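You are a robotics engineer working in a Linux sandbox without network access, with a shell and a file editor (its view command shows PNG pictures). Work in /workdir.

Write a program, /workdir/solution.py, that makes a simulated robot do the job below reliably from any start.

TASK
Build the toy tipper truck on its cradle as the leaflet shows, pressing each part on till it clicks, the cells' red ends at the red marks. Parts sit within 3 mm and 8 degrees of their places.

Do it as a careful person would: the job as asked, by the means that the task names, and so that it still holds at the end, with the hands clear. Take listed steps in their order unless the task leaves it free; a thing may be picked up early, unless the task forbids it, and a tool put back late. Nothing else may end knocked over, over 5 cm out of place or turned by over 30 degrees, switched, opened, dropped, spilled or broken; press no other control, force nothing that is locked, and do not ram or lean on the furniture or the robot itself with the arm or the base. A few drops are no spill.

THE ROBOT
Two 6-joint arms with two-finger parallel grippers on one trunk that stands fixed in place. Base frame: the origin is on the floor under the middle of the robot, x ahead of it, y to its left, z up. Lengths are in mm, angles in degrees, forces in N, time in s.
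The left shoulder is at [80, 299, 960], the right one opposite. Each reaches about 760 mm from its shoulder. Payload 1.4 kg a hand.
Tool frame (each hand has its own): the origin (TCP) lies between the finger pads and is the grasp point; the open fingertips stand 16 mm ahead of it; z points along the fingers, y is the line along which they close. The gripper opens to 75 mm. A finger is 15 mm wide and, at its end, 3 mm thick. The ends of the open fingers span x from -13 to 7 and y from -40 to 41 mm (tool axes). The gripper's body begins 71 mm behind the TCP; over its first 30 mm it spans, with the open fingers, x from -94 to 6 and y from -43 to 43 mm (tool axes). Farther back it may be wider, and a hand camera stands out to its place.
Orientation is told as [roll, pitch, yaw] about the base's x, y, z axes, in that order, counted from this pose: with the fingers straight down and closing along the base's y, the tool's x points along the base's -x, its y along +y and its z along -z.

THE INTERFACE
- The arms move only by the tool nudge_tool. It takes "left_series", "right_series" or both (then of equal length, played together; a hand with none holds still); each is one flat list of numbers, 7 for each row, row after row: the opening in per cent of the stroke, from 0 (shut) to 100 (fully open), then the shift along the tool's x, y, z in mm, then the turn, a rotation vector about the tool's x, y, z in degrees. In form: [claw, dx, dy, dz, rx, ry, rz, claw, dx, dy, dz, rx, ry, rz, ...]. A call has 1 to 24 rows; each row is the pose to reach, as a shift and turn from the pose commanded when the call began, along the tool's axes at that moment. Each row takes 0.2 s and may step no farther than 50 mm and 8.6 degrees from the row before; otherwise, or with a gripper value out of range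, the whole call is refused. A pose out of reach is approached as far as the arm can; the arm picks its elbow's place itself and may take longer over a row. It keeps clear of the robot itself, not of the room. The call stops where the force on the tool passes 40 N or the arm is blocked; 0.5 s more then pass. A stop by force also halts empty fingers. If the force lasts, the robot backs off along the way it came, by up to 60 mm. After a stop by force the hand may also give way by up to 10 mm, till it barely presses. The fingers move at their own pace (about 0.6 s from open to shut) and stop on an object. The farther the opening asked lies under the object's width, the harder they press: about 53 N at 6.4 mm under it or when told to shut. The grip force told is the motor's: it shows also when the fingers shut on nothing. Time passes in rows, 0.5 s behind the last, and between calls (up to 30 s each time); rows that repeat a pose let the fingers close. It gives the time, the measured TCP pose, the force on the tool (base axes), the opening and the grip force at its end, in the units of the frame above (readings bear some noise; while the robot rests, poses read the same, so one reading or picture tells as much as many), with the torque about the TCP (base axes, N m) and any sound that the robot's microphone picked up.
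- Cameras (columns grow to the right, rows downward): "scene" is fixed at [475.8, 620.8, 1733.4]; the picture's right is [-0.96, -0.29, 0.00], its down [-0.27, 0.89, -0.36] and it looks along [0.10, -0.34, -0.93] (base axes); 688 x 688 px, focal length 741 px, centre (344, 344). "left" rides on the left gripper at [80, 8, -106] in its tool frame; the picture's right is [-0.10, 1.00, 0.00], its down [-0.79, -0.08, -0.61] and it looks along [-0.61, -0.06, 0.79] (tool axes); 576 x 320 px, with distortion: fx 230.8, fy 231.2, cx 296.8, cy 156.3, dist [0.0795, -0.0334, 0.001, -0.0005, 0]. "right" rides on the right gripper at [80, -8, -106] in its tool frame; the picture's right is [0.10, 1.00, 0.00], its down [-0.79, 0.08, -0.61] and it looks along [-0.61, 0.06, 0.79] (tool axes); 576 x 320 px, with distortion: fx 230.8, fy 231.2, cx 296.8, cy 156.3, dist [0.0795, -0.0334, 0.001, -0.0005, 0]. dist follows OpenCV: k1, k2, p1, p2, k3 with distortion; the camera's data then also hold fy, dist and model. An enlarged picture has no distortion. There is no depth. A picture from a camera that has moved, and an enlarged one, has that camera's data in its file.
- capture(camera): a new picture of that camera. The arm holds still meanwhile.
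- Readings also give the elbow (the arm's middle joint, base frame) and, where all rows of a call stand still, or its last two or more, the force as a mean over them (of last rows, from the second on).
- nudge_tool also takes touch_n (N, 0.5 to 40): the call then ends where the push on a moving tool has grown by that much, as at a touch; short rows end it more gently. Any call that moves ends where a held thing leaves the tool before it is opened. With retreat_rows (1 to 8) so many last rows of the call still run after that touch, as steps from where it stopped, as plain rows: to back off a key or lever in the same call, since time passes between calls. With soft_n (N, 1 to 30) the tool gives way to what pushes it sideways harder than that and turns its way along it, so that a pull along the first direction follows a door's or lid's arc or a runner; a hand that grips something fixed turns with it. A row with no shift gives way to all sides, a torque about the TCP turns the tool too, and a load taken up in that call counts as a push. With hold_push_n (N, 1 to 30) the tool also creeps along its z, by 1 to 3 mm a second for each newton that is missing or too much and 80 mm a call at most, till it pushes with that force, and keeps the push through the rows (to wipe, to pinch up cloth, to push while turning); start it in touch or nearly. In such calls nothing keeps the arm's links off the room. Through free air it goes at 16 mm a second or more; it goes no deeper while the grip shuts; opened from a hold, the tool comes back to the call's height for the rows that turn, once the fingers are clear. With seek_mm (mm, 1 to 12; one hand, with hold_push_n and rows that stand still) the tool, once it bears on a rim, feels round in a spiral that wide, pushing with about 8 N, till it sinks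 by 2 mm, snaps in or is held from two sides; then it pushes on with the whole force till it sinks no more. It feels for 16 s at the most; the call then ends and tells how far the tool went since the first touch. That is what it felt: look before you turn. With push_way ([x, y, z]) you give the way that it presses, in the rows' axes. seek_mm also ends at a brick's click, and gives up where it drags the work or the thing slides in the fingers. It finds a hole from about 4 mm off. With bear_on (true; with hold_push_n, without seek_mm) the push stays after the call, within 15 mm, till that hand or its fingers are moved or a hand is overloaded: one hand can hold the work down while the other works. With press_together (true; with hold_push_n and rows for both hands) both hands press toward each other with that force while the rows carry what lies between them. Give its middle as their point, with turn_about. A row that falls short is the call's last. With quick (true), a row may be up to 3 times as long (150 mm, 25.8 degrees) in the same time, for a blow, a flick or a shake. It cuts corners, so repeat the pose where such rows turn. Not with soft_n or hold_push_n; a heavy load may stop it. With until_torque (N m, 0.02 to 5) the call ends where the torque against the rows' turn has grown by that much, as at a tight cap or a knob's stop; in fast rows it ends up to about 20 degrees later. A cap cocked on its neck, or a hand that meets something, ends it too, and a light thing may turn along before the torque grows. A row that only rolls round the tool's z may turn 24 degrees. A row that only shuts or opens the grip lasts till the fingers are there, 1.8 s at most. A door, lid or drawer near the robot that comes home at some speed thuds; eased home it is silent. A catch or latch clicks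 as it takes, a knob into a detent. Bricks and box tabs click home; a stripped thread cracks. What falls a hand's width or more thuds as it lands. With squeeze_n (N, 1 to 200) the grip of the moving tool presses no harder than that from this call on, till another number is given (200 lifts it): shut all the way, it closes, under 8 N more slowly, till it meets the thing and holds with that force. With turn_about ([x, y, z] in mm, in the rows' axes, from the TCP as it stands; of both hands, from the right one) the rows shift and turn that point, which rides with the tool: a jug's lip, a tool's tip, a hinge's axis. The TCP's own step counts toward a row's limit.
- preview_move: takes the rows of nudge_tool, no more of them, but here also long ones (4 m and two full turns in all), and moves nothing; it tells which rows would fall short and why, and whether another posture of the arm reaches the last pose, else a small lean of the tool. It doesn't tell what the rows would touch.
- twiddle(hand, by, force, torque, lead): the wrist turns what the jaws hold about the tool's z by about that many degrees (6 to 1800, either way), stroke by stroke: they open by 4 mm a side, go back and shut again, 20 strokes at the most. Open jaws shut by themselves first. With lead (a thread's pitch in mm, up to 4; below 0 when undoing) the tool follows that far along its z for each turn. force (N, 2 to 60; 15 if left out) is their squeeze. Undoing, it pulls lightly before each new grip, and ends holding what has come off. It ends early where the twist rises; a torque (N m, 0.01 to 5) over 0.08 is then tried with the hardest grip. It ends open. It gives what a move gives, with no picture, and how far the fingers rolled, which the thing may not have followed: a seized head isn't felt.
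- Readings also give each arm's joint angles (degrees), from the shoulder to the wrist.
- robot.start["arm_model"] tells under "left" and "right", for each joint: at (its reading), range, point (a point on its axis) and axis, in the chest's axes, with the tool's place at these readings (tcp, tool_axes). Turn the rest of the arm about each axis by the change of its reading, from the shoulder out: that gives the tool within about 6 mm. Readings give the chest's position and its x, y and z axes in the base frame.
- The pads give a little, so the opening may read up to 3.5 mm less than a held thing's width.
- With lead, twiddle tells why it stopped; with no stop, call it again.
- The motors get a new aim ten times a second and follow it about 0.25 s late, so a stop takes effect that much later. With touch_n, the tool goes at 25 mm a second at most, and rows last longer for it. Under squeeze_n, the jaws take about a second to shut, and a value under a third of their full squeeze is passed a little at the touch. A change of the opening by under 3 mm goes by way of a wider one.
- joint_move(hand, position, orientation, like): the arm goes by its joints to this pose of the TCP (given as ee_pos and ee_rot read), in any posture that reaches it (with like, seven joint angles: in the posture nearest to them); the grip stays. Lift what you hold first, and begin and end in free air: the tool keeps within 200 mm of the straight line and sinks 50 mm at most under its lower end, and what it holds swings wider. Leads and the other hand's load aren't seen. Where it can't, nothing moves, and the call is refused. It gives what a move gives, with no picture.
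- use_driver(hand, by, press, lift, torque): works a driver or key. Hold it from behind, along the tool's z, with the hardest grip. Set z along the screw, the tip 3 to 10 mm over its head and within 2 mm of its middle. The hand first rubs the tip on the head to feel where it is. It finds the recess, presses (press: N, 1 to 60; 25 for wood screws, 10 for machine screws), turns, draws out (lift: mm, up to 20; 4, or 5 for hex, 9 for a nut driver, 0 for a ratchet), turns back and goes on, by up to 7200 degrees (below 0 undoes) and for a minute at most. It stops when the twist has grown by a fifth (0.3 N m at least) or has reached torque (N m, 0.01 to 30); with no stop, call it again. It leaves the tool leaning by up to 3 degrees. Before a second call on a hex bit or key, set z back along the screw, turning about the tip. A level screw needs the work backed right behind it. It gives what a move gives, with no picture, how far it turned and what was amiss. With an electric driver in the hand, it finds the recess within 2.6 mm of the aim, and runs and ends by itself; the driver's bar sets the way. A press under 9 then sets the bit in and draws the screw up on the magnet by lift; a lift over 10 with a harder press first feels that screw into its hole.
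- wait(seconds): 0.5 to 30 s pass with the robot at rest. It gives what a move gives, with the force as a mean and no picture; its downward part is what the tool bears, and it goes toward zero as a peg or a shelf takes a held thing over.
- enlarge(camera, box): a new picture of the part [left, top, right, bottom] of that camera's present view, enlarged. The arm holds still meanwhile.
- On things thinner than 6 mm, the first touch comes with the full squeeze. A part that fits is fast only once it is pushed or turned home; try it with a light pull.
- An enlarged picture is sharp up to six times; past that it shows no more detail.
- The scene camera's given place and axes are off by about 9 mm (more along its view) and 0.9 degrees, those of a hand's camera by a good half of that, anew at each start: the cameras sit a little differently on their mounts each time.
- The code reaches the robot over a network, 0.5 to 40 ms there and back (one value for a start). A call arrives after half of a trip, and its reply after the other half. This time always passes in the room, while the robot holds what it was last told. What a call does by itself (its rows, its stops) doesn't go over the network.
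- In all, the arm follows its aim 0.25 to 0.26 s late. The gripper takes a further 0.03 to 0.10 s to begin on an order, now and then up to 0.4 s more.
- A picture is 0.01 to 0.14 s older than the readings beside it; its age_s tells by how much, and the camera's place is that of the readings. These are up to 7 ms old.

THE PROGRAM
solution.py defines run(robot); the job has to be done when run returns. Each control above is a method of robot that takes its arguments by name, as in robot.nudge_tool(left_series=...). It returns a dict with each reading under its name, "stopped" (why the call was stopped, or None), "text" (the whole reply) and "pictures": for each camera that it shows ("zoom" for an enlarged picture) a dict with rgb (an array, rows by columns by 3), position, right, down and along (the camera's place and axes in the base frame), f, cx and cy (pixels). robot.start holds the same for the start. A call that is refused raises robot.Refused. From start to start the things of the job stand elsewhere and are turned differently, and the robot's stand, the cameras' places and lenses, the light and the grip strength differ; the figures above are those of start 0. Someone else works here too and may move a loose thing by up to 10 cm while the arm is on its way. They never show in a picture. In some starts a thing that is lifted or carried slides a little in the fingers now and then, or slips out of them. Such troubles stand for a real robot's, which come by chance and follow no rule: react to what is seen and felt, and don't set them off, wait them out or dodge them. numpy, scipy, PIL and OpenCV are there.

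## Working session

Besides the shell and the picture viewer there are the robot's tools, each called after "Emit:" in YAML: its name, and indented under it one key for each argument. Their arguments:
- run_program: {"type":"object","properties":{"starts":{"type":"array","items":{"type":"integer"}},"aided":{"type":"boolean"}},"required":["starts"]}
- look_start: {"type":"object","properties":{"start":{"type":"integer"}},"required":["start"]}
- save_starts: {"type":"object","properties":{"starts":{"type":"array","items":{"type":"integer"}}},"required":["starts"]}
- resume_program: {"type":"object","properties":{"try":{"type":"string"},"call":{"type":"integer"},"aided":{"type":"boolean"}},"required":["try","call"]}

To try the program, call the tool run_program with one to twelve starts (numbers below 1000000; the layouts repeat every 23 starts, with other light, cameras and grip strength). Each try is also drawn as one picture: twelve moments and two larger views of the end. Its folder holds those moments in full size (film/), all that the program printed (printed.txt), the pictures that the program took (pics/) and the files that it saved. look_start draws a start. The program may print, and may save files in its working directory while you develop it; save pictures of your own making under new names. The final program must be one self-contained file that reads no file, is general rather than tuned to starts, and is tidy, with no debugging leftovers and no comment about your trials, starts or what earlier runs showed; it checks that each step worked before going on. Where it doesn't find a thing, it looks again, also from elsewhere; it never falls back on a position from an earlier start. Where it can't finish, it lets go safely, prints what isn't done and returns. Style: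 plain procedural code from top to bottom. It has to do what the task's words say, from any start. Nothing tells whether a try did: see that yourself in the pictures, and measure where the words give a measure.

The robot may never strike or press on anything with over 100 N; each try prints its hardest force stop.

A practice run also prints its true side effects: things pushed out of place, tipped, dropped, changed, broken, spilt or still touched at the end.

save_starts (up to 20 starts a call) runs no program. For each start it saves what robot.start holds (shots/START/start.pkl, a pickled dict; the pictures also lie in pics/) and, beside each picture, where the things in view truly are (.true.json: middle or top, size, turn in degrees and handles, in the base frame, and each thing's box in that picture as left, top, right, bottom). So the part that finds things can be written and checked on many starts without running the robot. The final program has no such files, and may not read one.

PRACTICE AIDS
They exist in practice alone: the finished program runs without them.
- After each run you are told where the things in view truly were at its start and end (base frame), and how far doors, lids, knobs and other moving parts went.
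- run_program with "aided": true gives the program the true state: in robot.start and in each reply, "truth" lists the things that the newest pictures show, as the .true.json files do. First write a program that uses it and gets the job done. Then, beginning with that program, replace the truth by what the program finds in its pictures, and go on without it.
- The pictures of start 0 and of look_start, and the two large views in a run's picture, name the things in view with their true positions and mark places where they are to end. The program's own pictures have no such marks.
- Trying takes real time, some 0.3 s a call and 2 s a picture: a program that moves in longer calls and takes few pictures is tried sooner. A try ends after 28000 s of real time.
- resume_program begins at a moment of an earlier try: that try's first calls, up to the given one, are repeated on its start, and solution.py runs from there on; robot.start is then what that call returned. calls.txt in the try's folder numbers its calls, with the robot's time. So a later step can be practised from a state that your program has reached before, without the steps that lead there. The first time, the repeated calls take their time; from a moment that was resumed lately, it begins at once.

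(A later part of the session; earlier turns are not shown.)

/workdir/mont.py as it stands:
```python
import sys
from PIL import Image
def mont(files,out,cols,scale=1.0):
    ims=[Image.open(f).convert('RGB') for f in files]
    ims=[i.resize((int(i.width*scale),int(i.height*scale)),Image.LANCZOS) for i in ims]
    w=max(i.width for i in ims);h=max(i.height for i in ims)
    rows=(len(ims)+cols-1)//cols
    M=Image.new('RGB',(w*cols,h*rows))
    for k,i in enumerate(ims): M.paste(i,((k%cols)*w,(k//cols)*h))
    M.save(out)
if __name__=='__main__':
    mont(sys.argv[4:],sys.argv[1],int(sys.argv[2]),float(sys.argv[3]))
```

Emit:
run_program:
  starts: [37,17,19,22]

```text
start 37: the program ran to its end; ended at 1220 s after 798 calls; force stops 0; side effects: none; picture: runs/043_start37/film.png
truly, at the start (base frame, mm): truck chassis middle [542.0, -219.0, 765.0], turned 175.0 degrees; drive gearbox middle [576.0, -101.0, 759.0], turned -104.0 degrees; front axle middle [481.0, -110.0, 755.0], turned -80.0 degrees; truck wheel middle [362.0, -259.0, 776.0], turned -180.0 degrees; truck wheel middle [282.0, -259.0, 776.0], turned 180.0 degrees; truck wheel middle [362.0, -319.0, 776.0], turned 180.0 degrees; truck wheel middle [282.0, -319.0, 776.0], turned 180.0 degrees; pen cell middle [378.0, -139.0, 761.0], turned -180.0 degrees; pen cell middle [378.0, -177.0, 761.0], turned 180.0 degrees; battery cover middle [699.0, -120.0, 758.0], turned -170.0 degrees; truck cab middle [705.0, -230.0, 776.0], turned -174.0 degrees; roof beacon middle [773.0, -174.0, 756.0], turned 168.0 degrees; tipper bed middle [752.0, -322.0, 769.0], turned 180.0 degrees; truck leaflet middle [560.0, -476.0, 881.0], turned -180.0 degrees; toy motor middle [385.0, -625.0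, 792.0], turned -80.0 degrees; toy motor middle [390.0, -628.0, 775.0], turned -39.0 degrees
truly, at the end (base frame, mm): truck chassis middle [547.0, -300.0, 805.0], turned 180.0 degrees; drive gearbox middle [600.0, -300.0, 803.0], turned 180.0 degrees; front axle middle [490.0, -299.0, 798.0], turned 180.0 degrees; truck wheel middle [490.0, -262.0, 798.0], turned 180.0 degrees; truck wheel middle [612.0, -262.0, 798.0], turned 180.0 degrees; truck wheel middle [611.0, -337.0, 798.0], turned 180.0 degrees; truck wheel middle [490.0, -337.0, 798.0], turned 180.0 degrees; pen cell middle [539.0, -289.0, 805.0], turned 179.0 degrees; pen cell middle [539.0, -310.0, 805.0], turned 0.0 degrees; battery cover middle [539.0, -300.0, 805.0], turned 180.0 degrees; truck cab middle [484.0, -299.0, 834.0], turned -180.0 degrees; roof beacon middle [489.0, -299.0, 865.0], turned 163.0 degrees; tipper bed middle [580.0, -300.0, 837.0], turned -180.0 degrees; toy motor middle [385.0, -625.0, 792.0], turned -80.0 degrees; toy motor middle [390.0, -628.0, 775.0], turned -39.0 degrees; toy motor middle [384.0, -655.0, 770.0], turned -13.0 degrees
[798] The truck is built.

start 17: the program ran to its end; ended at 1151 s after 790 calls; force stops 0; side effects: none; picture: runs/043_start17/film.png
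truly, at the start (base frame, mm): truck chassis middle [534.0, 254.0, 765.0], turned -132.0 degrees; drive gearbox middle [518.0, 372.0, 759.0], turned -59.0 degrees; front axle middle [456.0, 312.0, 755.0], turned -53.0 degrees; truck wheel middle [439.0, 73.0, 776.0], turned -135.0 degrees; truck wheel middle [382.0, 17.0, 776.0], turned -135.0 degrees; truck wheel middle [482.0, 30.0, 776.0], turned -135.0 degrees; truck wheel middle [425.0, -26.0, 776.0], turned -135.0 degrees; pen cell middle [365.0, 169.0, 761.0], turned -135.0 degrees; pen cell middle [393.0, 142.0, 761.0], turned -135.0 degrees; battery cover middle [624.0, 442.0, 758.0], turned -161.0 degrees; truck cab middle [672.0, 361.0, 776.0], turned -131.0 degrees; roof beacon middle [743.0, 400.0, 756.0], turned -120.0 degrees; tipper bed middle [779.0, 342.0, 769.0], turned -133.0 degrees
truly, at the end (base frame, mm): truck chassis middle [599.0, 175.0, 805.0], turned -136.0 degrees; drive gearbox middle [637.0, 212.0, 803.0], turned -136.0 degrees; front axle middle [558.0, 135.0, 798.0], turned 44.0 degrees; truck wheel middle [532.0, 161.0, 798.0], turned -136.0 degrees; truck wheel middle [619.0, 247.0, 798.0], turned -136.0 degrees; truck wheel middle [671.0, 194.0, 798.0], turned -136.0 degrees; truck wheel middle [584.0, 108.0, 798.0], turned -136.0 degrees; pen cell middle [586.0, 177.0, 805.0], turned -137.0 degrees; pen cell middle [601.0, 162.0, 804.0], turned 45.0 degrees; battery cover middle [593.0, 169.0, 805.0], turned -136.0 degrees; truck cab middle [554.0, 131.0, 834.0], turned -135.0 degrees; roof beacon middle [557.0, 134.0, 865.0], turned -140.0 degrees; tipper bed middle [622.0, 198.0, 837.0], turned -136.0 degrees
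[287] cover: the cover isn't where it was
[790] The truck is built.

start 19: the program ran to its end; ended at 979 s after 669 calls; force stops 0; side effects: none; picture: runs/043_start19/film.png
truly, at the start (base frame, mm): truck chassis middle [530.0, 225.0, 765.0], turned -133.0 degrees; drive gearbox middle [491.0, 321.0, 759.0], turned -62.0 degrees; front axle middle [432.0, 240.0, 755.0], turned -71.0 degrees; truck wheel middle [439.0, 73.0, 776.0], turned -135.0 degrees; truck wheel middle [382.0, 17.0, 776.0], turned -135.0 degrees; truck wheel middle [482.0, 30.0, 776.0], turned -135.0 degrees; truck wheel middle [425.0, -26.0, 776.0], turned -135.0 degrees; pen cell middle [365.0, 169.0, 761.0], turned -135.0 degrees; pen cell middle [393.0, 142.0, 761.0], turned -135.0 degrees; battery cover middle [590.0, 446.0, 758.0], turned -121.0 degrees; truck cab middle [658.0, 347.0, 776.0], turned -144.0 degrees; roof beacon middle [750.0, 463.0, 756.0], turned -145.0 degrees; tipper bed middle [742.0, 299.0, 769.0], turned -135.0 degrees
truly, at the end (base frame, mm): truck chassis middle [599.0, 175.0, 805.0], turned -136.0 degrees; drive gearbox middle [637.0, 212.0, 803.0], turned -135.0 degrees; front axle middle [558.0, 135.0, 798.0], turned 44.0 degrees; truck wheel middle [532.0, 162.0, 798.0], turned -136.0 degrees; truck wheel middle [619.0, 247.0, 798.0], turned -135.0 degrees; truck wheel middle [671.0, 194.0, 798.0], turned -135.0 degrees; truck wheel middle [584.0, 108.0, 798.0], turned -136.0 degrees; pen cell middle [585.0, 177.0, 804.0], turned -136.0 degrees; pen cell middle [601.0, 162.0, 804.0], turned 45.0 degrees; battery cover middle [593.0, 170.0, 805.0], turned -135.0 degrees; truck cab middle [554.0, 131.0, 834.0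], turned -135.0 degrees; roof beacon middle [557.0, 134.0, 865.0], turned -165.0 degrees; tipper bed middle [622.0, 198.0, 837.0], turned -135.0 degrees
[310] cover: the cover isn't where it was
[556] bed: the bed isn't where it was
[669] The truck is built.

start 22: the program ran to its end; ended at 1590 s after 1033 calls; force stops 0; side effects: none; picture: runs/043_start22/film.png
truly, at the start (base frame, mm): truck chassis middle [523.0, 221.0, 765.0], turned -143.0 degrees; drive gearbox middle [531.0, 360.0, 759.0], turned -53.0 degrees; front axle middle [462.0, 288.0, 755.0], turned -66.0 degrees; truck wheel middle [439.0, 73.0, 776.0], turned -135.0 degrees; truck wheel middle [382.0, 17.0, 776.0], turned -135.0 degrees; truck wheel middle [482.0, 30.0, 776.0], turned -135.0 degrees; truck wheel middle [425.0, -26.0, 776.0], turned -135.0 degrees; pen cell middle [365.0, 169.0, 761.0], turned -135.0 degrees; pen cell middle [393.0, 142.0, 761.0], turned -135.0 degrees; battery cover middle [607.0, 410.0, 758.0], turned -123.0 degrees; truck cab middle [669.0, 340.0, 776.0], turned -131.0 degrees; roof beacon middle [737.0, 310.0, 756.0], turned -161.0 degrees; tipper bed middle [795.0, 380.0, 769.0], turned -135.0 degrees
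truly, at the end (base frame, mm): truck chassis middle [599.0, 175.0, 805.0], turned -136.0 degrees; drive gearbox middle [637.0, 212.0, 803.0], turned -137.0 degrees; front axle middle [558.0, 135.0, 798.0], turned 44.0 degrees; truck wheel middle [532.0, 162.0, 798.0], turned -136.0 degrees; truck wheel middle [620.0, 247.0, 798.0], turned 43.0 degrees; truck wheel middle [671.0, 193.0, 798.0], turned -137.0 degrees; truck wheel middle [584.0, 109.0, 798.0], turned -136.0 degrees; pen cell middle [586.0, 177.0, 804.0], turned -136.0 degrees; pen cell middle [601.0, 162.0, 804.0], turned 45.0 degrees; battery cover middle [593.0, 170.0, 805.0], turned -136.0 degrees; truck cab middle [554.0, 131.0, 834.0], turned -136.0 degrees; roof beacon middle [557.0, 134.0, 865.0], turned -175.0 degrees; tipper bed middle [622.0, 198.0, 837.0], turned -136.0 degrees
[529] cover: the cover left the fingers
[693] wheel: the wheel left the fingers
[920] bed: the bed left the fingers
[1033] The truck is built.
```

```bash
cd /workdir; cat > sm.sh <<'E'
#!/bin/bash
# condensed log
grep -v "^..o[0-9]\|^ spot \|^ press\[\|^ go_in\|spot_fallen\|^ changes\|look_over\|heard: snap" runs/$1/log.txt | sed -e 's/ up \[[^]]*\]//' -e 's/ q \[[^]]*\]//' -e 's/  */ /g' -e 's/choose_grip/cg/' -e 's/press_home/ph/' -e 's/clock.*real/real/' | cut -c1-${2:-120}
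E
chmod +x sm.sh; ./sm.sh 043_start37
```

```text
== CK ready call 49 real 146
 cg[55] chassis at [ 8.4 -81.6 17. ] h -5: N [50. -0. 8.] az 180 tilt 26 lie None 
 grasp[67] True width 53.4 in hand [ 0.2 0. -1. -0. 0.1 0. ] 32s
 offer[79] 10 calls aside [0. 0. 0.] miss [ 0.5 0.1 -0.6 0.1 -0. 0.1] 32s
 ph[82] clicked False 
 how_far_out[83] 0.8 
 review[89] lost False off [ 0.6 -0. 0.2 -0.4 -0.1 -0.1] 
== CK chassis1 call 89 real 252
 cg[95] axle at [ 69. -191. 7.] h 100: N [ 6. -0. 8.5] az 180 tilt 28 lie None 
 grasp[106] True width 28.7 in hand [ 0.6 0. -0.2 -0. -0.5 0. ] 27s
 offer[120] 12 calls aside [0. 0. 0.] miss [-0.9 -0.6 0.3 0.1 0.4 0.1] 46s
 ph[122] clicked True 
== CK axle1 call 125 real 358
 cg[131] gearbox at [ -26.2 -200.7 11.6] h 76: N [-1. 0. 12.5] az 180 tilt 40 lie None 
 grasp[142] True width 25.0 in hand [-1.5 0. -0.5 -0. -0.2 -0. ] 28s
 offer[158] 14 calls aside [0. 0. 0.] miss [0.5 1.1 1.3 0.1 0.1 0.1] 61s
 ph[160] clicked True 
== CK gearbox1 call 163 real 480
 cg[169] cell at [ 172.7 -161.8 12.5] h 0: N [ 5. -0. -3.5] az 180 tilt 24 lie None 
 grasp[181] True width 13.1 in hand [ 0.2 0. -1.9 0. 0.5 0. ] 27s
 offer[190] 7 calls aside [0. 0. 0.] miss [ 0.2 -0.9 1.8 0.1 -0. 0.1] 28s
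 ph[195] clicked True 
== CK cell1 call 198 real 574
 cg[204] cell at [ 172.6 -123.2 12.5] h 0: N [ 5. -0. -3.5] az 180 tilt 24 lie (0, 0) 
 grasp[216] True width 12.9 in hand [-0.9 0. -2.3 -0. 0.4 0. ] 28s
 set_down[229] (0, 0) tool N [ 67.7 -187.6 43.3] az -48 tilt 24 40s
 cg[229] cell at [ 71.4 -191.5 7. ] h 132: N [-5. 0. -3.5] az -0 tilt 24 lie None 
 grasp[240] True width 12.5 in hand [ 0.6 0. -1.7 0. 0.1 0. ] 27s
 offer[259] 17 calls aside [0. 0. 0.] miss [-0.9 0.5 2.7 0.2 0.3 -0.1] 78s
 ph[264] clicked True 
== CK cell2 call 267 real 790
 cg[273] cover at [-149.8 -181.1 9.8] h 10: N [ 6. -0. 9.] az 180 tilt 54 lie None 
 grasp[287] True width 52.9 in hand [ 1.6 0. 0.1 -0. 0.8 0. ] 33s
 offer[301] 12 calls aside [0. 0. 0.] miss [-0. 0.1 -0.4 -0. 0.1 -0.1] 37s
 ph[303] clicked True 
== CK cover1 call 306 real 890
 cg[312] wheel at [188.8 -41.1 27.5] h 1: N [-0. -4. -5.] az 90 tilt 36 lie None 
 grasp[324] True width 42.7 in hand [-0.5 -0. -2.9 0. -0.4 -0. ] 24s
 offer[336] 10 calls aside [0. 0. 0.] miss [ 0.5 1.3 0.5 0. -0.1 -0.1] 34s
 ph[338] clicked True 
== CK wheel1 call 341 real 975
 cg[347] wheel at [188.5 19.6 27.5] h 1: N [-0. -4. -5.] az 90 tilt 36 lie None 
 grasp[354] False width 59.5 14s
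 cg[354] wheel at [188.5 17.3 27.5] h -180: N [ 0. 0. -5.] az -90 tilt 20 lie None 
 grasp[363] True width 42.5 in hand [-0.6 -0. -2.6 0. 1.2 0. ] 13s
 offer[389] 24 calls aside [0. 0. 0.] miss [-1.1 -0.6 0. 0.2 0. 0.1] 90s
 ph[392] clicked False 
 how_far_out[393] 7.9 
== CK wheel2 call 397 real 1130
 cg[403] wheel at [268.6 -41.1 27.5] h 1: N [ 0. -3. -5.] az -90 tilt 20 lie None 
 grasp[416] True width 42.7 in hand [-1. 0. -1.2 0. -0.6 0. ] 30s
 offer[430] 12 calls aside [0. 0. 0.] miss [ 0.6 2.1 0.4 0.1 -0.1 -0.2] 40s
 ph[433] clicked False 
 how_far_out[434] 8.2 
 offer[440] 5 calls aside [0.2 0. 1.2] miss [-0.8 2. 0.4 -0.2 0.3 -0.4] 18s
 ph[443] clicked False 
 how_far_out[444] 7.4 
 offer[464] 19 calls aside [-0.2 0. -1.2] miss [ 0.3 -0.6 0.4 0. -0.2 -0.1] 72s
 ph[467] clicked False 
 how_far_out[468] 9.8 
 offer[477] 8 calls aside [-1.2 0. 0.2] miss [-0.5 -0.2 -0.1 -0. 0.2 0.2] 25s
 ph[480] clicked False 
 how_far_out[481] 7.9 
 offer[486] 4 calls aside [ 1.2 0. -0.2] miss [ 0.5 2.8 -0. 0.1 -0.2 -0.1] 13s
 ph[489] clicked False 
 how_far_out[490] 8.6 
 offer[508] 17 calls aside [0.3 0. 2.5] miss [-0.1 0.4 0. -0. 0.2 0.1] 70s
 ph[511] clicked True 
== CK wheel3 call 514 real 1500
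 cg[520] wheel at [267.9 19.5 27.5] h 1: N [-0. -4. -5.] az 90 tilt 28 lie (0, 0) 
 grasp[527] False width 59.9 14s
 cg[527] wheel at [273.1 15.6 27.5] h -179: N [ 0. -3. -5.] az -90 tilt 24 lie None 
 grasp[536] True width 42.5 in hand [-1.5 -0. -1.3 0. 1.5 -0. ] 17s
 offer[555] 17 calls aside [0. 0. 0.] miss [ 0.6 -0.9 -0.6 -0. -0.4 -0.2] 67s
 ph[558] clicked False 
 how_far_out[559] 8.1 
 offer[576] 16 calls aside [0.4 0. 1.1] miss [-1.2 1.1 -0.3 0.3 -0.1 0. ] 64s
 ph[579] clicked True 
== CK wheel4 call 582 real 1714
 cg[588] cab at [-154.7 -70.4 27.9] h 6: N [ 5.3 -0. 26.6] az 180 tilt 39 lie (0, 0) 
 grasp[602] True width 51.3 in hand [-1.4 0. -2.6 0. -0. 0. ] 33s
 set_down[614] (0, 0) tool N [ 76.5 -190.6 65.8] az -168 tilt 39 28s
 cg[614] cab at [ 71.4 -191.5 27.9] h 12: N [ 4. -0. 30.] az 180 tilt 34 lie None 
 grasp[623] True width 50.9 in hand [ 0.2 0. -0.9 -0. 0. 0. ] 16s
 offer[633] 8 calls aside [0. 0. 0.] miss [ 0. -0.4 0.8 -0.2 0.2 -0. ] 25s
 ph[635] clicked True 
== CK cab1 call 638 real 1845
 cg[643] bed at [-202.8 21.8 20.9] h -0: N [40. -0. 22.] az 180 tilt 42 lie (0, 0) 
 grasp[684] True width 57.0 in hand [ 9.6 0. 6.1 0. 0.7 -0. ] 131s
 lift[686] drawn out 
 set_down[700] (0, 0) tool N [ 108. -183.3 77.8] az -170 tilt 44 31s
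 cg[700] bed at [ 71.4 -191.5 20.9] h 12: N [ 0. -0. 14.] az 180 tilt 34 lie None 
 grasp[709] True width 56.8 in hand [-1.1 0. -0.1 -0. -0.2 0. ] 13s
 lift[711] drawn out 
 offer[721] 9 calls aside [0. 0. 0.] miss [-0.2 -0.4 1.3 -0. 0.1 0. ] 29s
 ph[723] clicked True 
== CK bed1 call 726 real 2083
 cg[732] beacon at [-223.3 -126.7 7.9] h -170: N [0. 0. 8.] az -23 tilt 57 lie (0, 0) 
 grasp[753] True width 16.3 in hand [ 3. 0. -1.7 -0. 0.5 0. ] 50s
 draw_near[757] done 9s
 cg[757] beacon at [-170.5 -114.9 7.9] h -170: N [-2.9 0.8 4. ] az -15 tilt 52 lie None 
 grasp[773] True width 14.6 in hand [-1.6 -0. 0.2 0. 1.1 0. ] 32s
 offer[788] 13 calls aside [0. 0. 0.] miss [ 0.1 -0.1 2.1 0. -0. 0.2] 55s
 ph[790] clicked True 
== CK beacon1 call 793 real 2264
The truck is built.
```

```bash
cd /workdir; for r in 17 19; do echo "##### $r"; ./sm.sh 043_start$r 110 | grep -v "^ ph.*True\|^ grasp.*True.*[^0-9][0-3].s\|^ cg.*lie None"; done
```

```text
##### 17
== CK ready call 47 real 141
 offer[75] 12 calls aside [0. 0. 0.] miss [-0.5 0.6 1.5 0.2 0. -0. ] 41s
 ph[78] clicked False 
 how_far_out[79] 0.3 
 review[85] lost False off [ 0.6 -0.3 0.1 -0.5 -0.5 -0.3] 
== CK chassis1 call 85 real 248
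 offer[111] 10 calls aside [0. 0. 0.] miss [-0.9 -0.1 -0.1 -0.2 0.4 0.2] 43s
== CK axle1 call 116 real 343
 cg[120] gearbox at [ -77. -197.9 11.6] h 76: N [-6. 0. 12.5] az -0 tilt 20 lie (0, 0) 
 set_down[143] (0, 0) tool N [ 21.1 -183.2 54.9] az -120 tilt 20 43s
 offer[171] 14 calls aside [0. 0. 0.] miss [-0.8 -0.3 1.4 0.2 0.3 0.3] 61s
== CK gearbox1 call 176 real 536
 offer[206] 13 calls aside [0. 0. 0.] miss [-0.9 0.4 0.5 0.2 0.1 0.1] 55s
== CK cell1 call 214 real 652
 cg[218] cell at [ 173.8 -122.9 12.5] h 0: N [ 5. -0. -3.5] az 180 tilt 20 lie (0, 0) 
 set_down[243] (0, 0) tool N [ 171. -124.8 52.7] az 0 tilt 22 44s
 offer[268] 9 calls aside [0. 0. 0.] miss [-0.6 0.7 0.2 -0.2 -0.1 0.1] 33s
== CK cell2 call 278 real 827
cover: the cover isn't where it was
 make_sure[300] 2.41 [-131. -174. 10.] 24s
 SEEK[300] cover lost False at [-130.7 -174.2 9.8] h 160 40s TRUE []
== CK seek300 call 300 real 891
 offer[323] 11 calls aside [0. 0. 0.] miss [-0.8 0.3 0.4 -0.1 -0.2 -0.1] 41s
== CK cover1 call 328 real 967
 offer[356] 12 calls aside [0. 0. 0.] miss [ 0.3 -0.1 1. 0.1 0. 0. ] 35s
== CK wheel1 call 362 real 1045
 offer[396] 16 calls aside [0. 0. 0.] miss [-1.2 -0.6 0.6 0.1 0.2 0.2] 58s
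 ph[399] clicked False 
 how_far_out[400] 11.0 
 offer[410] 9 calls aside [-0.3 0. 1.2] miss [0.1 0.9 0.3 0.2 0.1 0. ] 33s
 ph[413] clicked False 
 how_far_out[414] 7.5 
 offer[421] 6 calls aside [ 0.3 0. -1.2] miss [-0.3 -0.9 -0.1 0.1 0.2 -0.3] 21s
 ph[424] clicked False 
 how_far_out[425] 12.3 
 offer[433] 7 calls aside [1.2 0. 0.2] miss [-0.1 -0.2 0.2 -0.1 -0.2 -0.2] 23s
 ph[436] clicked False 
 how_far_out[437] 11.0 
 offer[449] 11 calls aside [-1.2 0. -0.2] miss [ 0.7 -0.7 0.3 -0.1 0. -0.3] 41s
 ph[452] clicked False 
 how_far_out[453] 9.5 
 offer[475] 21 calls aside [-0.5 0. 2.5] miss [-0.9 0.6 1.2 0.1 0.2 0.2] 66s
 ph[478] clicked False 
 how_far_out[479] 8.3 
 offer[487] 7 calls aside [ 0.4 0. -2.5] miss [-0.8 -3.3 0.1 -0.4 -0.4 0.2] 21s
 ph[490] clicked False 
 how_far_out[491] 12.6 
 set_down[504] (0, 0) tool N [187.1 25.8 65.6] az 90 tilt 47 40s
 offer[536] 21 calls aside [0. 0. 0.] miss [ 0.3 0. 0.9 0. -0.1 0.1] 80s
 [540] heard: pop
 review[545] lost False off [ 0.1 0.8 -0.4 0.4 0. -0. ] 
 squeeze_on[558] 13 calls clicked True N [-64.2 15.6 89. ] az -179 tilt 51 37s
== CK wheel2 call 558 real 1636
 offer[585] 11 calls aside [0. 0. 0.] miss [-0.2 1.5 0.2 0.1 0.2 -0.2] 38s
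 ph[588] clicked False 
 how_far_out[589] 7.4 
== CK wheel3 call 593 real 1730
 offer[626] 16 calls aside [0. 0. 0.] miss [-0.2 0.9 1.3 0.2 0.1 0.1] 54s
== CK wheel4 call 632 real 1835
 offer[657] 9 calls aside [0. 0. 0.] miss [ 0.5 0.9 0.1 -0. 0.1 -0.2] 30s
== CK cab1 call 662 real 1911
 cg[666] bed at [-244.6 8.8 20.9] h 2: N [58.6 -6. 33. ] az 96 tilt 62 lie (0, 0) 
 set_down[693] (0, 0) tool N [ 65.6 -201.5 77.5] az 91 tilt 62 37s
 offer[724] 9 calls aside [0. 0. 0.] miss [ 0.3 0.5 3.5 0.3 -0. -0.1] 30s
== CK bed1 call 729 real 2070
 cg[733] beacon at [-259.3 -58.3 7.9] h 146: N [-3. 0. 4.] az -0 tilt 52 lie (0, 0) 
 grasp[755] True width 14.7 in hand [ 1.5 0. -1.5 0. 0.8 0. ] 45s
 draw_near[759] done 
 offer[782] 8 calls aside [0. 0. 0.] miss [ 0.2 1.1 0.6 0.2 0.1 -0.2] 30s
== CK beacon1 call 787 real 2201
The truck is built.
##### 19
== CK ready call 52 real 153
 offer[78] 10 calls aside [0. 0. 0.] miss [ 0.2 0.4 1.6 0.1 -0.1 -0. ] 32s
 ph[81] clicked False 
 how_far_out[82] 0.6 
 review[88] lost False off [ 0.6 -0.1 0.1 -0.3 -0.1 -0.1] 
== CK chassis1 call 88 real 252
 offer[113] 9 calls aside [0. 0. 0.] miss [ 0.5 0.1 1.2 -0.1 0.3 -0. ] 39s
 [120] heard: pop
 review[125] lost False off [ 0.6 0.2 1.5 0. 1.3 -0.5] 
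 poke[135] clicked True 19s
== CK axle1 call 135 real 376
 cg[139] gearbox at [ -25.6 -180.9 11.6] h 74: N [-6. 0. 12.5] az -0 tilt 20 lie (0, 0) 
 set_down[162] (0, 0) tool N [ 90.3 -150.4 54.3] az -132 tilt 20 45s
 offer[194] 15 calls aside [0. 0. 0.] miss [-0.9 0.6 2.9 0.4 0.5 -0. ] 64s
== CK gearbox1 call 199 real 576
 offer[230] 14 calls aside [0. 0. 0.] miss [ 0.1 0.8 0.3 0. -0.1 0.1] 59s
== CK cell1 call 240 real 698
 cg[244] cell at [ 172.4 -123.6 12.5] h 0: N [ 5. -0. -3.5] az 180 tilt 20 lie (0, 0) 
 set_down[267] (0, 0) tool N [ 167.2 -123.2 49.5] az 0 tilt 21 39s
 offer[291] 9 calls aside [0. 0. 0.] miss [ 0.3 -1. -0.4 -0.3 -0.1 -0.2] 33s
== CK cell2 call 301 real 863
cover: the cover isn't where it was
 make_sure[324] 2.47 [-124. -204. 10.] 17s
 SEEK[324] cover lost False at [-124. -203.9 9.8] h -165 40s TRUE []
== CK seek324 call 324 real 925
 offer[344] 9 calls aside [0. 0. 0.] miss [ 0.1 -0.4 -0.6 -0.1 0.1 0.1] 28s
== CK cover1 call 349 real 988
 offer[377] 11 calls aside [0. 0. 0.] miss [-0.3 0.5 0. 0.5 -0. 0.1] 31s
== CK wheel1 call 383 real 1059
 grasp[392] False width 60.5 14s
 offer[415] 12 calls aside [0. 0. 0.] miss [-0. -1.7 0.4 0.1 -0.1 0.1] 44s
 ph[419] clicked False 
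 how_far_out[420] 0.4 
== CK wheel2 call 423 real 1167
 offer[450] 11 calls aside [0. 0. 0.] miss [ 0.3 1.9 -0.7 0.1 -0. 0.1] 37s
== CK wheel3 call 456 real 1253
 cg[460] wheel at [269.7 18.9 27.5] h 0: N [-0. -4. -5.] az 90 tilt 28 lie (0, 0) 
 grasp[465] False width 59.1 16s
 offer[487] 11 calls aside [0. 0. 0.] miss [-1. -1.1 0.3 0.1 0.1 0. ] 34s
== CK wheel4 call 493 real 1341
 offer[518] 9 calls aside [0. 0. 0.] miss [0.6 0.6 1.2 0.1 0.2 0.1] 26s
== CK cab1 call 523 real 1405
 cg[527] bed at [-186.1 14.2 20.9] h -0: N [59.5 -6. 33. ] az 90 tilt 62 lie (0, 0) 
 set_down[550] (0, 0) tool N [ 123.7 -201.7 79.8] az 54 tilt 59 37s
bed: the bed isn't where it was
 make_sure[573] 2.68 [ 79. -161. 26.] 23s
 SEEK[573] bed lost False at [ 79. -160.8 26.4] h -37 65s TRUE []
== CK seek573 call 573 real 1560
 offer[600] 14 calls aside [0. 0. 0.] miss [-0. -0.2 1.3 -0.1 0. 0.1] 52s
== CK bed1 call 605 real 1660
 cg[609] beacon at [-308.3 -96.7 7.9] h 147: N [0. 0. 8.] az -23 tilt 57 lie (0, 0) 
 grasp[632] True width 16.6 in hand [ 2.9 0. -0.2 0. 0.6 0. ] 47s
 draw_near[636] done 
 offer[661] 8 calls aside [0. 0. 0.] miss [-0.3 0.2 0.7 0. 0.2 -0.2] 27s
== CK beacon1 call 666 real 1800
The truck is built.
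```

```bash
cd /workdir; for r in 22; do echo "##### $r"; ./sm.sh 043_start$r 120 | grep -v "^ ph.*True"; done
```

```text
##### 22
== CK ready call 51 real 145
 cg[55] chassis at [ 23.8 -86.5 17. ] h -8: N [50. -0. 8.] az 180 tilt 38 lie None 
 grasp[60] False width 69.9 16s
 cg[60] chassis at [ -0.2 -81.3 17. ] h -8: N [50. -0. 8.] az 180 tilt 38 lie None 
 grasp[69] True width 52.8 in hand [ 0.8 -0. -0.2 0. 0. -0. ] 20s
 offer[87] 16 calls aside [0. 0. 0.] miss [-1. 0.6 1.1 0.2 0.2 -0.1] 61s
 ph[90] clicked False 
 how_far_out[91] 0.6 
 review[97] lost False off [ 1. 0. 0.1 -0.5 -0. -0.1] 
== CK chassis1 call 97 real 281
 cg[101] axle at [ 19.2 -177.4 7. ] h 68: N [-6. 0. 8.5] az -0 tilt 28 lie None 
 grasp[114] True width 28.5 in hand [-1. 0. -1. 0. 0.1 0. ] 29s
 offer[131] 15 calls aside [0. 0. 0.] miss [ 0.4 0.2 -1.8 0.1 0.1 0.2] 63s
 ph[134] clicked False 
 how_far_out[135] 16.2 
 offer[142] 6 calls aside [ 1.2 -0.1 0. ] miss [ 0.3 0.3 -1.8 0. 0. 0.1] 24s
 ph[145] clicked False 
 how_far_out[146] 16.3 
 offer[164] 17 calls aside [-1.2 0.1 0. ] miss [-0.7 -0. -1.8 -0.1 0.1 0.1] 70s
 ph[167] clicked False 
 how_far_out[168] 16.4 
 offer[178] 9 calls aside [0.1 1.2 0. ] miss [-0.1 -0.3 -1.5 0. -0.6 0. ] 37s
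 ph[181] clicked False 
 how_far_out[182] 16.4 
 offer[187] 4 calls aside [-0.1 -1.2 0. ] miss [ 0.4 -0.3 -1.7 -0.2 -0.2 -0.1] 15s
 ph[190] clicked False 
 how_far_out[191] 16.2 
 offer[198] 6 calls aside [ 2.5 -0.1 0. ] miss [-0.2 0.2 -1.7 -0. -0. 0.1] 23s
== CK axle1 call 203 real 637
 cg[207] gearbox at [ -82. -180. 11.6] h 82: N [-6. 0. 12.5] az -0 tilt 20 lie (0, 0) 
 grasp[216] True width 25.3 in hand [-3.7 0. -3.4 0. -0.3 0. ] 22s
 set_down[229] (0, 0) tool N [ 32.7 -166.4 50.4] az -120 tilt 20 42s
 cg[229] gearbox at [ 21.3 -182.3 11.6] h -120: N [-1. 0. 12.5] az 180 tilt 48 lie None 
 grasp[241] True width 24.6 in hand [-0.4 0. -1.7 -0. -1.8 -0. ] 28s
 offer[263] 20 calls aside [0. 0. 0.] miss [ -0.5 -1.1 -11.2 0.3 -1.3 -0.1] 84s
 ph[266] clicked False 
 how_far_out[267] 26.4 
 offer[283] 15 calls aside [ 1.2 -0.1 0. ] miss [ 0.2 -1. -11.2 -0.2 -1.9 -0.4] 55s
 ph[286] clicked False 
 how_far_out[287] 26.5 
 offer[317] 29 calls aside [-1.2 0.1 0. ] miss [ -2.4 -4.1 -11.7 -0. -1.2 0.4] 100s
 ph[320] clicked False 
 how_far_out[321] 27.0 
 offer[351] 29 calls aside [0.1 1.2 0. ] miss [ 9.6 -2.2 -17.3 -1.1 -2.8 -1.2] 114s
 ph[354] clicked False 
 how_far_out[355] 36.0 
 offer[389] 33 calls aside [-0.1 -1.2 0. ] miss [ 7. 0.1 -17.4 -0.8 -2.6 -1.2] 110s
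 ph[392] clicked False 
 how_far_out[393] 35.0 
 offer[409] 15 calls aside [ 2.5 -0.2 0. ] miss [-0.4 -0.5 -2.6 -0.1 0.2 0.2] 49s
== CK gearbox1 call 414 real 1327
 cg[418] cell at [ 173.5 -162.3 12.5] h -0: N [ 5. -0. -3.5] az 180 tilt 36 lie None 
 grasp[428] True width 12.7 in hand [ 0.9 0. -1.4 -0. 0.2 0. ] 18s
 offer[439] 9 calls aside [0. 0. 0.] miss [-0.1 0.7 0.1 0.1 0.1 -0.1] 26s
== CK cell1 call 449 real 1402
 cg[453] cell at [ 173.4 -123.6 12.5] h -0: N [ 5. -0. -3.5] az 180 tilt 20 lie (0, 0) 
 grasp[463] True width 13.1 in hand [ 0.4 0. -1.4 -0. 0.3 -0. ] 18s
 set_down[476] (0, 0) tool N [ 167.3 -120.5 53.8] az -0 tilt 21 39s
 cg[476] cell at [ 171.8 -120.6 12.5] h 180: N [-5. 0. -3.5] az -0 tilt 44 lie None 
 grasp[488] True width 13.1 in hand [-0.2 0. -1.3 0. 0.3 0. ] 27s
 offer[502] 12 calls aside [0. 0. 0.] miss [-0.5 -0.2 -0.2 -0.1 0.1 0.2] 51s
== CK cell2 call 512 real 1576
 cg[516] cover at [-170.4 -160.7 9.8] h 12: N [ 6. -0. 9.] az 180 tilt 46 lie None 
 grasp[526] True width 53.1 in hand [-0.2 0. -1.1 -0. 0.7 0. ] 22s
 [529] stopped in row 1 (left hand): the held thing left the tool; the commanded pose is now the measured one
cover: the cover left the fingers
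 make_sure[543] 2.31 [-172. -162. 10.] 16s
 SEEK[543] cover lost False at [-172.3 -161.6 9.9] h -172 38s TRUE []
== CK seek543 call 543 real 1654
 cg[543] cover at [-172.3 -161.6 9.9] h -172: N [-6. 0. 9.] az -0 tilt 46 lie None 
 grasp[551] True width 52.8 in hand [ 0.7 0. -0.3 0. 0.2 0. ] 22s
 offer[566] 13 calls aside [0. 0. 0.] miss [ 0.8 0.6 0.7 0. 0. -0.2] 40s
== CK cover1 call 571 real 1729
 cg[575] wheel at [190. -41.3 27.5] h -1: N [-0. -4. -5.] az 90 tilt 36 lie None 
 grasp[585] True width 42.9 in hand [-1.2 -0. -0.2 0. 0.4 -0. ] 22s
 offer[598] 11 calls aside [0. 0. 0.] miss [-0.4 1.1 0.3 0.3 0.1 -0. ] 35s
== CK wheel1 call 604 real 1815
 cg[608] wheel at [189.7 19.3 27.5] h 0: N [-0. -4. -5.] az 90 tilt 36 lie None 
 grasp[613] False width 59.5 12s
 cg[613] wheel at [188.1 19.3 27.5] h -180: N [ 0. -5.5 -5. ] az -90 tilt 48 lie None 
 grasp[622] True width 42.3 in hand [ 1.4 0. 1.1 0. 0.6 -0. ] 15s
 offer[642] 18 calls aside [0. 0. 0.] miss [-0.4 0.3 0.8 0. 0.1 -0.1] 63s
 ph[645] clicked False 
 how_far_out[646] 7.6 
 offer[668] 21 calls aside [-0.4 0. 1.1] miss [-0.4 0.9 1.7 0.4 0.3 -0. ] 62s
== CK wheel2 call 674 real 2003
 cg[678] wheel at [271. -41.4 27.5] h -0: N [-0. -4. -5.] az 90 tilt 36 lie None 
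 grasp[688] True width 42.6 in hand [-0.8 -0. -0.7 0. 0.4 -0. ] 19s
 [693] stopped in row 3 (left hand): the held thing left the tool; the commanded pose is now the measured one
wheel: the wheel left the fingers
 make_sure[709] 2.40 [ -62. -103. 8.] 17s
 SEEK[709] wheel lost False at [ -61.9 -102.9 8.2] h -137 47s TRUE []
== CK seek709 call 709 real 2094
 cg[709] wheel at [ -61.9 -102.9 8.2] h -137: W N [ -59. -106.1 6.2] az 133 tilt 21 lie (90, 0) 
 grasp[718] True width 42.6 in hand [-0.2 0. -1.4 -0. 0.2 -0. ] 22s
 set_down[730] (90, 0) tool N [ 18.2 -185.6 47.9] az 30 tilt 22 30s
 cg[730] wheel at [ 21.3 -182.3 8.2] h 120: W N [ 14.2 -186.4 13.4] az 30 tilt -39 lie (0, 0) 
 grasp[747] True width 42.0 in hand [-0.8 0. 1.8 0. 0.2 0. ] 36s
 set_down[761] (0, 0) tool N [ 25.3 -178.8 58.5] az -138 tilt 52 44s
 cg[761] wheel at [ 21.3 -182.3 22. ] h -48: N [-0. -4. -5.] az 90 tilt 36 lie None 
 grasp[773] True width 42.7 in hand [-1.9 -0. -3.3 0. 0.7 -0. ] 29s
 offer[785] 10 calls aside [0. 0. 0.] miss [-0.1 0.5 1.1 0. -0.2 0. ] 34s
 ph[788] clicked False 
 how_far_out[789] 7.7 
== CK wheel3 call 793 real 2326
 cg[797] wheel at [270.5 19.2 27.5] h 1: N [-0. -4. -5.] az 90 tilt 28 lie (0, 0) 
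 grasp[802] False width 59.8 12s
 cg[802] wheel at [268.6 21.9 27.5] h -180: N [ 0. -3. -5.] az -90 tilt 28 lie None 
 grasp[810] True width 42.4 in hand [-1.2 0. -0.8 0. -0.1 0. ] 15s
 offer[821] 9 calls aside [0. 0. 0.] miss [-1.1 -0.5 -0.1 -0.1 0.1 0.2] 35s
== CK wheel4 call 827 real 2418
 cg[832] cab at [-164.4 -66.9 27.9] h 4: N [16. -0. 30.] az 180 tilt 52 lie None 
 grasp[841] True width 51.1 in hand [-4.2 0. -2.5 -0. -0.1 0. ] 24s
 offer[859] 16 calls aside [0. 0. 0.] miss [-0.7 0.3 0. -0.3 0.4 0.3] 66s
== CK cab1 call 864 real 2538
 cg[869] bed at [-280.8 -6.5 20.9] h 0: N [56.1 -6. 33. ] az 114 tilt 62 lie (0, 0) 
 grasp[890] True width 2.0 in hand [ 1.6 -2.9 -3.6 -20.6 0.3 -10.9] 65s
 set_down[904] (0, 0) tool N [ 71.8 -211.7 76.6] az 67 tilt 60 37s
 cg[904] bed at [ 21.3 -182.3 20.9] h -24: N [ 0. 0. 14.] az 180 tilt 54 lie None 
 grasp[916] True width 57.2 in hand [ 1.1 0. 0.7 -0. 0.3 0. ] 33s
 [920] heard: thud | stopped in row 11 (left hand): the held thing left the tool; the commanded pose is now the measured
bed: the bed left the fingers
 make_sure[936] 2.68 [ -12. -128. 21.] 22s
 SEEK[936] bed lost False at [ -11.8 -127.6 20.9] h -16 65s TRUE []
== CK seek936 call 936 real 2774
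 cg[936] bed at [ -11.8 -127.6 20.9] h -16: N [20. -0. 16.] az 180 tilt 50 lie None 
 grasp[947] True width 57.0 in hand [ 0.9 0. 0.2 -0. 0.4 0. ] 32s
 offer[959] 10 calls aside [0. 0. 0.] miss [ 0.1 0.8 -0.2 -0.3 0.1 -0.2] 32s
== CK bed1 call 964 real 2852
 cg[968] beacon at [-191. 1.8 7.9] h 135: N [-2.9 0.8 4. ] az -15 tilt 52 lie (0, 0) 
 grasp[986] True width 15.4 in hand [-1.6 -0. -1. 0. 0.5 0. ] 32s
 draw_near[990] done 
 cg[990] beacon at [-156.9 -32.9 7.9] h 135: N [-2.6 1.5 4. ] az -30 tilt 52 lie None 
 grasp[1015] True width 14.9 in hand [-1.2 -0. -2.7 -0. -0. 0. ] 36s
 offer[1025] 8 calls aside [0. 0. 0.] miss [ 0.4 -0.2 1.3 0.1 0. -0.1] 18s
== CK beacon1 call 1030 real 2963
The truck is built.
```

```bash
cd /workdir; ls; wc -l src/*.py; cat sm.sh lg.sh m.sh build.py; ls dev
```

```text
build.py
dev
lg.sh
m.sh
mont.py
pics
runs
shots
sm.sh
solution.py
src
start0
v
   73 src/0_head.py
   99 src/1_shapes.py
  199 src/2_parts.py
  277 src/3_see.py
  213 src/4_arm.py
  151 src/5_look.py
  275 src/6_plan.py
  279 src/7_survey.py
  390 src/8_job.py
   63 src/9_run.py
 2019 total
#!/bin/bash
# condensed log
grep -v "^..o[0-9]\|^ spot \|^ press\[\|^ go_in\|spot_fallen\|^ changes\|look_over\|heard: snap" runs/$1/log.txt | sed -e 's/ up \[[^]]*\]//' -e 's/ q \[[^]]*\]//' -e 's/  */ /g' -e 's/choose_grip/cg/' -e 's/press_home/ph/' -e 's/clock.*real/real/' | cut -c1-${2:-120}
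#!/bin/bash
# lg.sh RUN [from-pattern] [lines] : log without fit lines ; V=1 keeps them
f=/workdir/runs/$1/log.txt
if [ -n "$V" ]; then c="cat"; else c="grep -v ^..o[0-9]"; fi
if [ -n "$2" ]; then $c $f | grep -A${3:-40} -m1 -e "$2" | cut -c1-190; else $c $f | cut -c1-190; fi
#!/bin/bash
# m.sh RUN cols scale files...
r=$1;c=$2;s=$3;shift 3;fs=();for f in "$@"; do fs+=($(ls /workdir/runs/$r/$f*.jpg)); done
python3 /workdir/mont.py /workdir/v/a.png $c $s "${fs[@]}"
import sys,glob
src=''.join(open(f).read() for f in sorted(glob.glob('/workdir/src/*.py')))
if len(sys.argv)>1:
    src+='\n\n'+open('/workdir/dev/wrap.py').read()+'\n'
    for a in sys.argv[1:]: src+=(open(a).read() if a.endswith('.py') else a)+'\n'
open('/workdir/solution.py','w').write(src.rstrip()+'\n')
compile(src,'s','exec')
P.json
b1.py
b2.py
b3.py
ba.py
base0.py
cal0.py
cams0.pkl
d1.py
d2.py
dd.py
e1.py
e1x.py
e2.py
e3.py
ed.py
f.pkl
f1.py
g.py
geo.py
h0.pkl
h0.py
h1.pkl
h1.py
h10.pkl
h2.pkl
h2.py
h3.py
h4.py
h4a.txt
h4b.txt
h5.py
h6.py
j.pkl
j0.py
j1.py
j2.py
j3.py
j_old.pkl
kin0.py
lay.pkl
models.py
o1.py
o1.txt
o2.py
o3.py
plans.py
pm.py
pv.py
r.py
r1.py
sh.py
sm.py
t1.py
w1.py
wrap.py
x1.py
x2.py
x3.py
```

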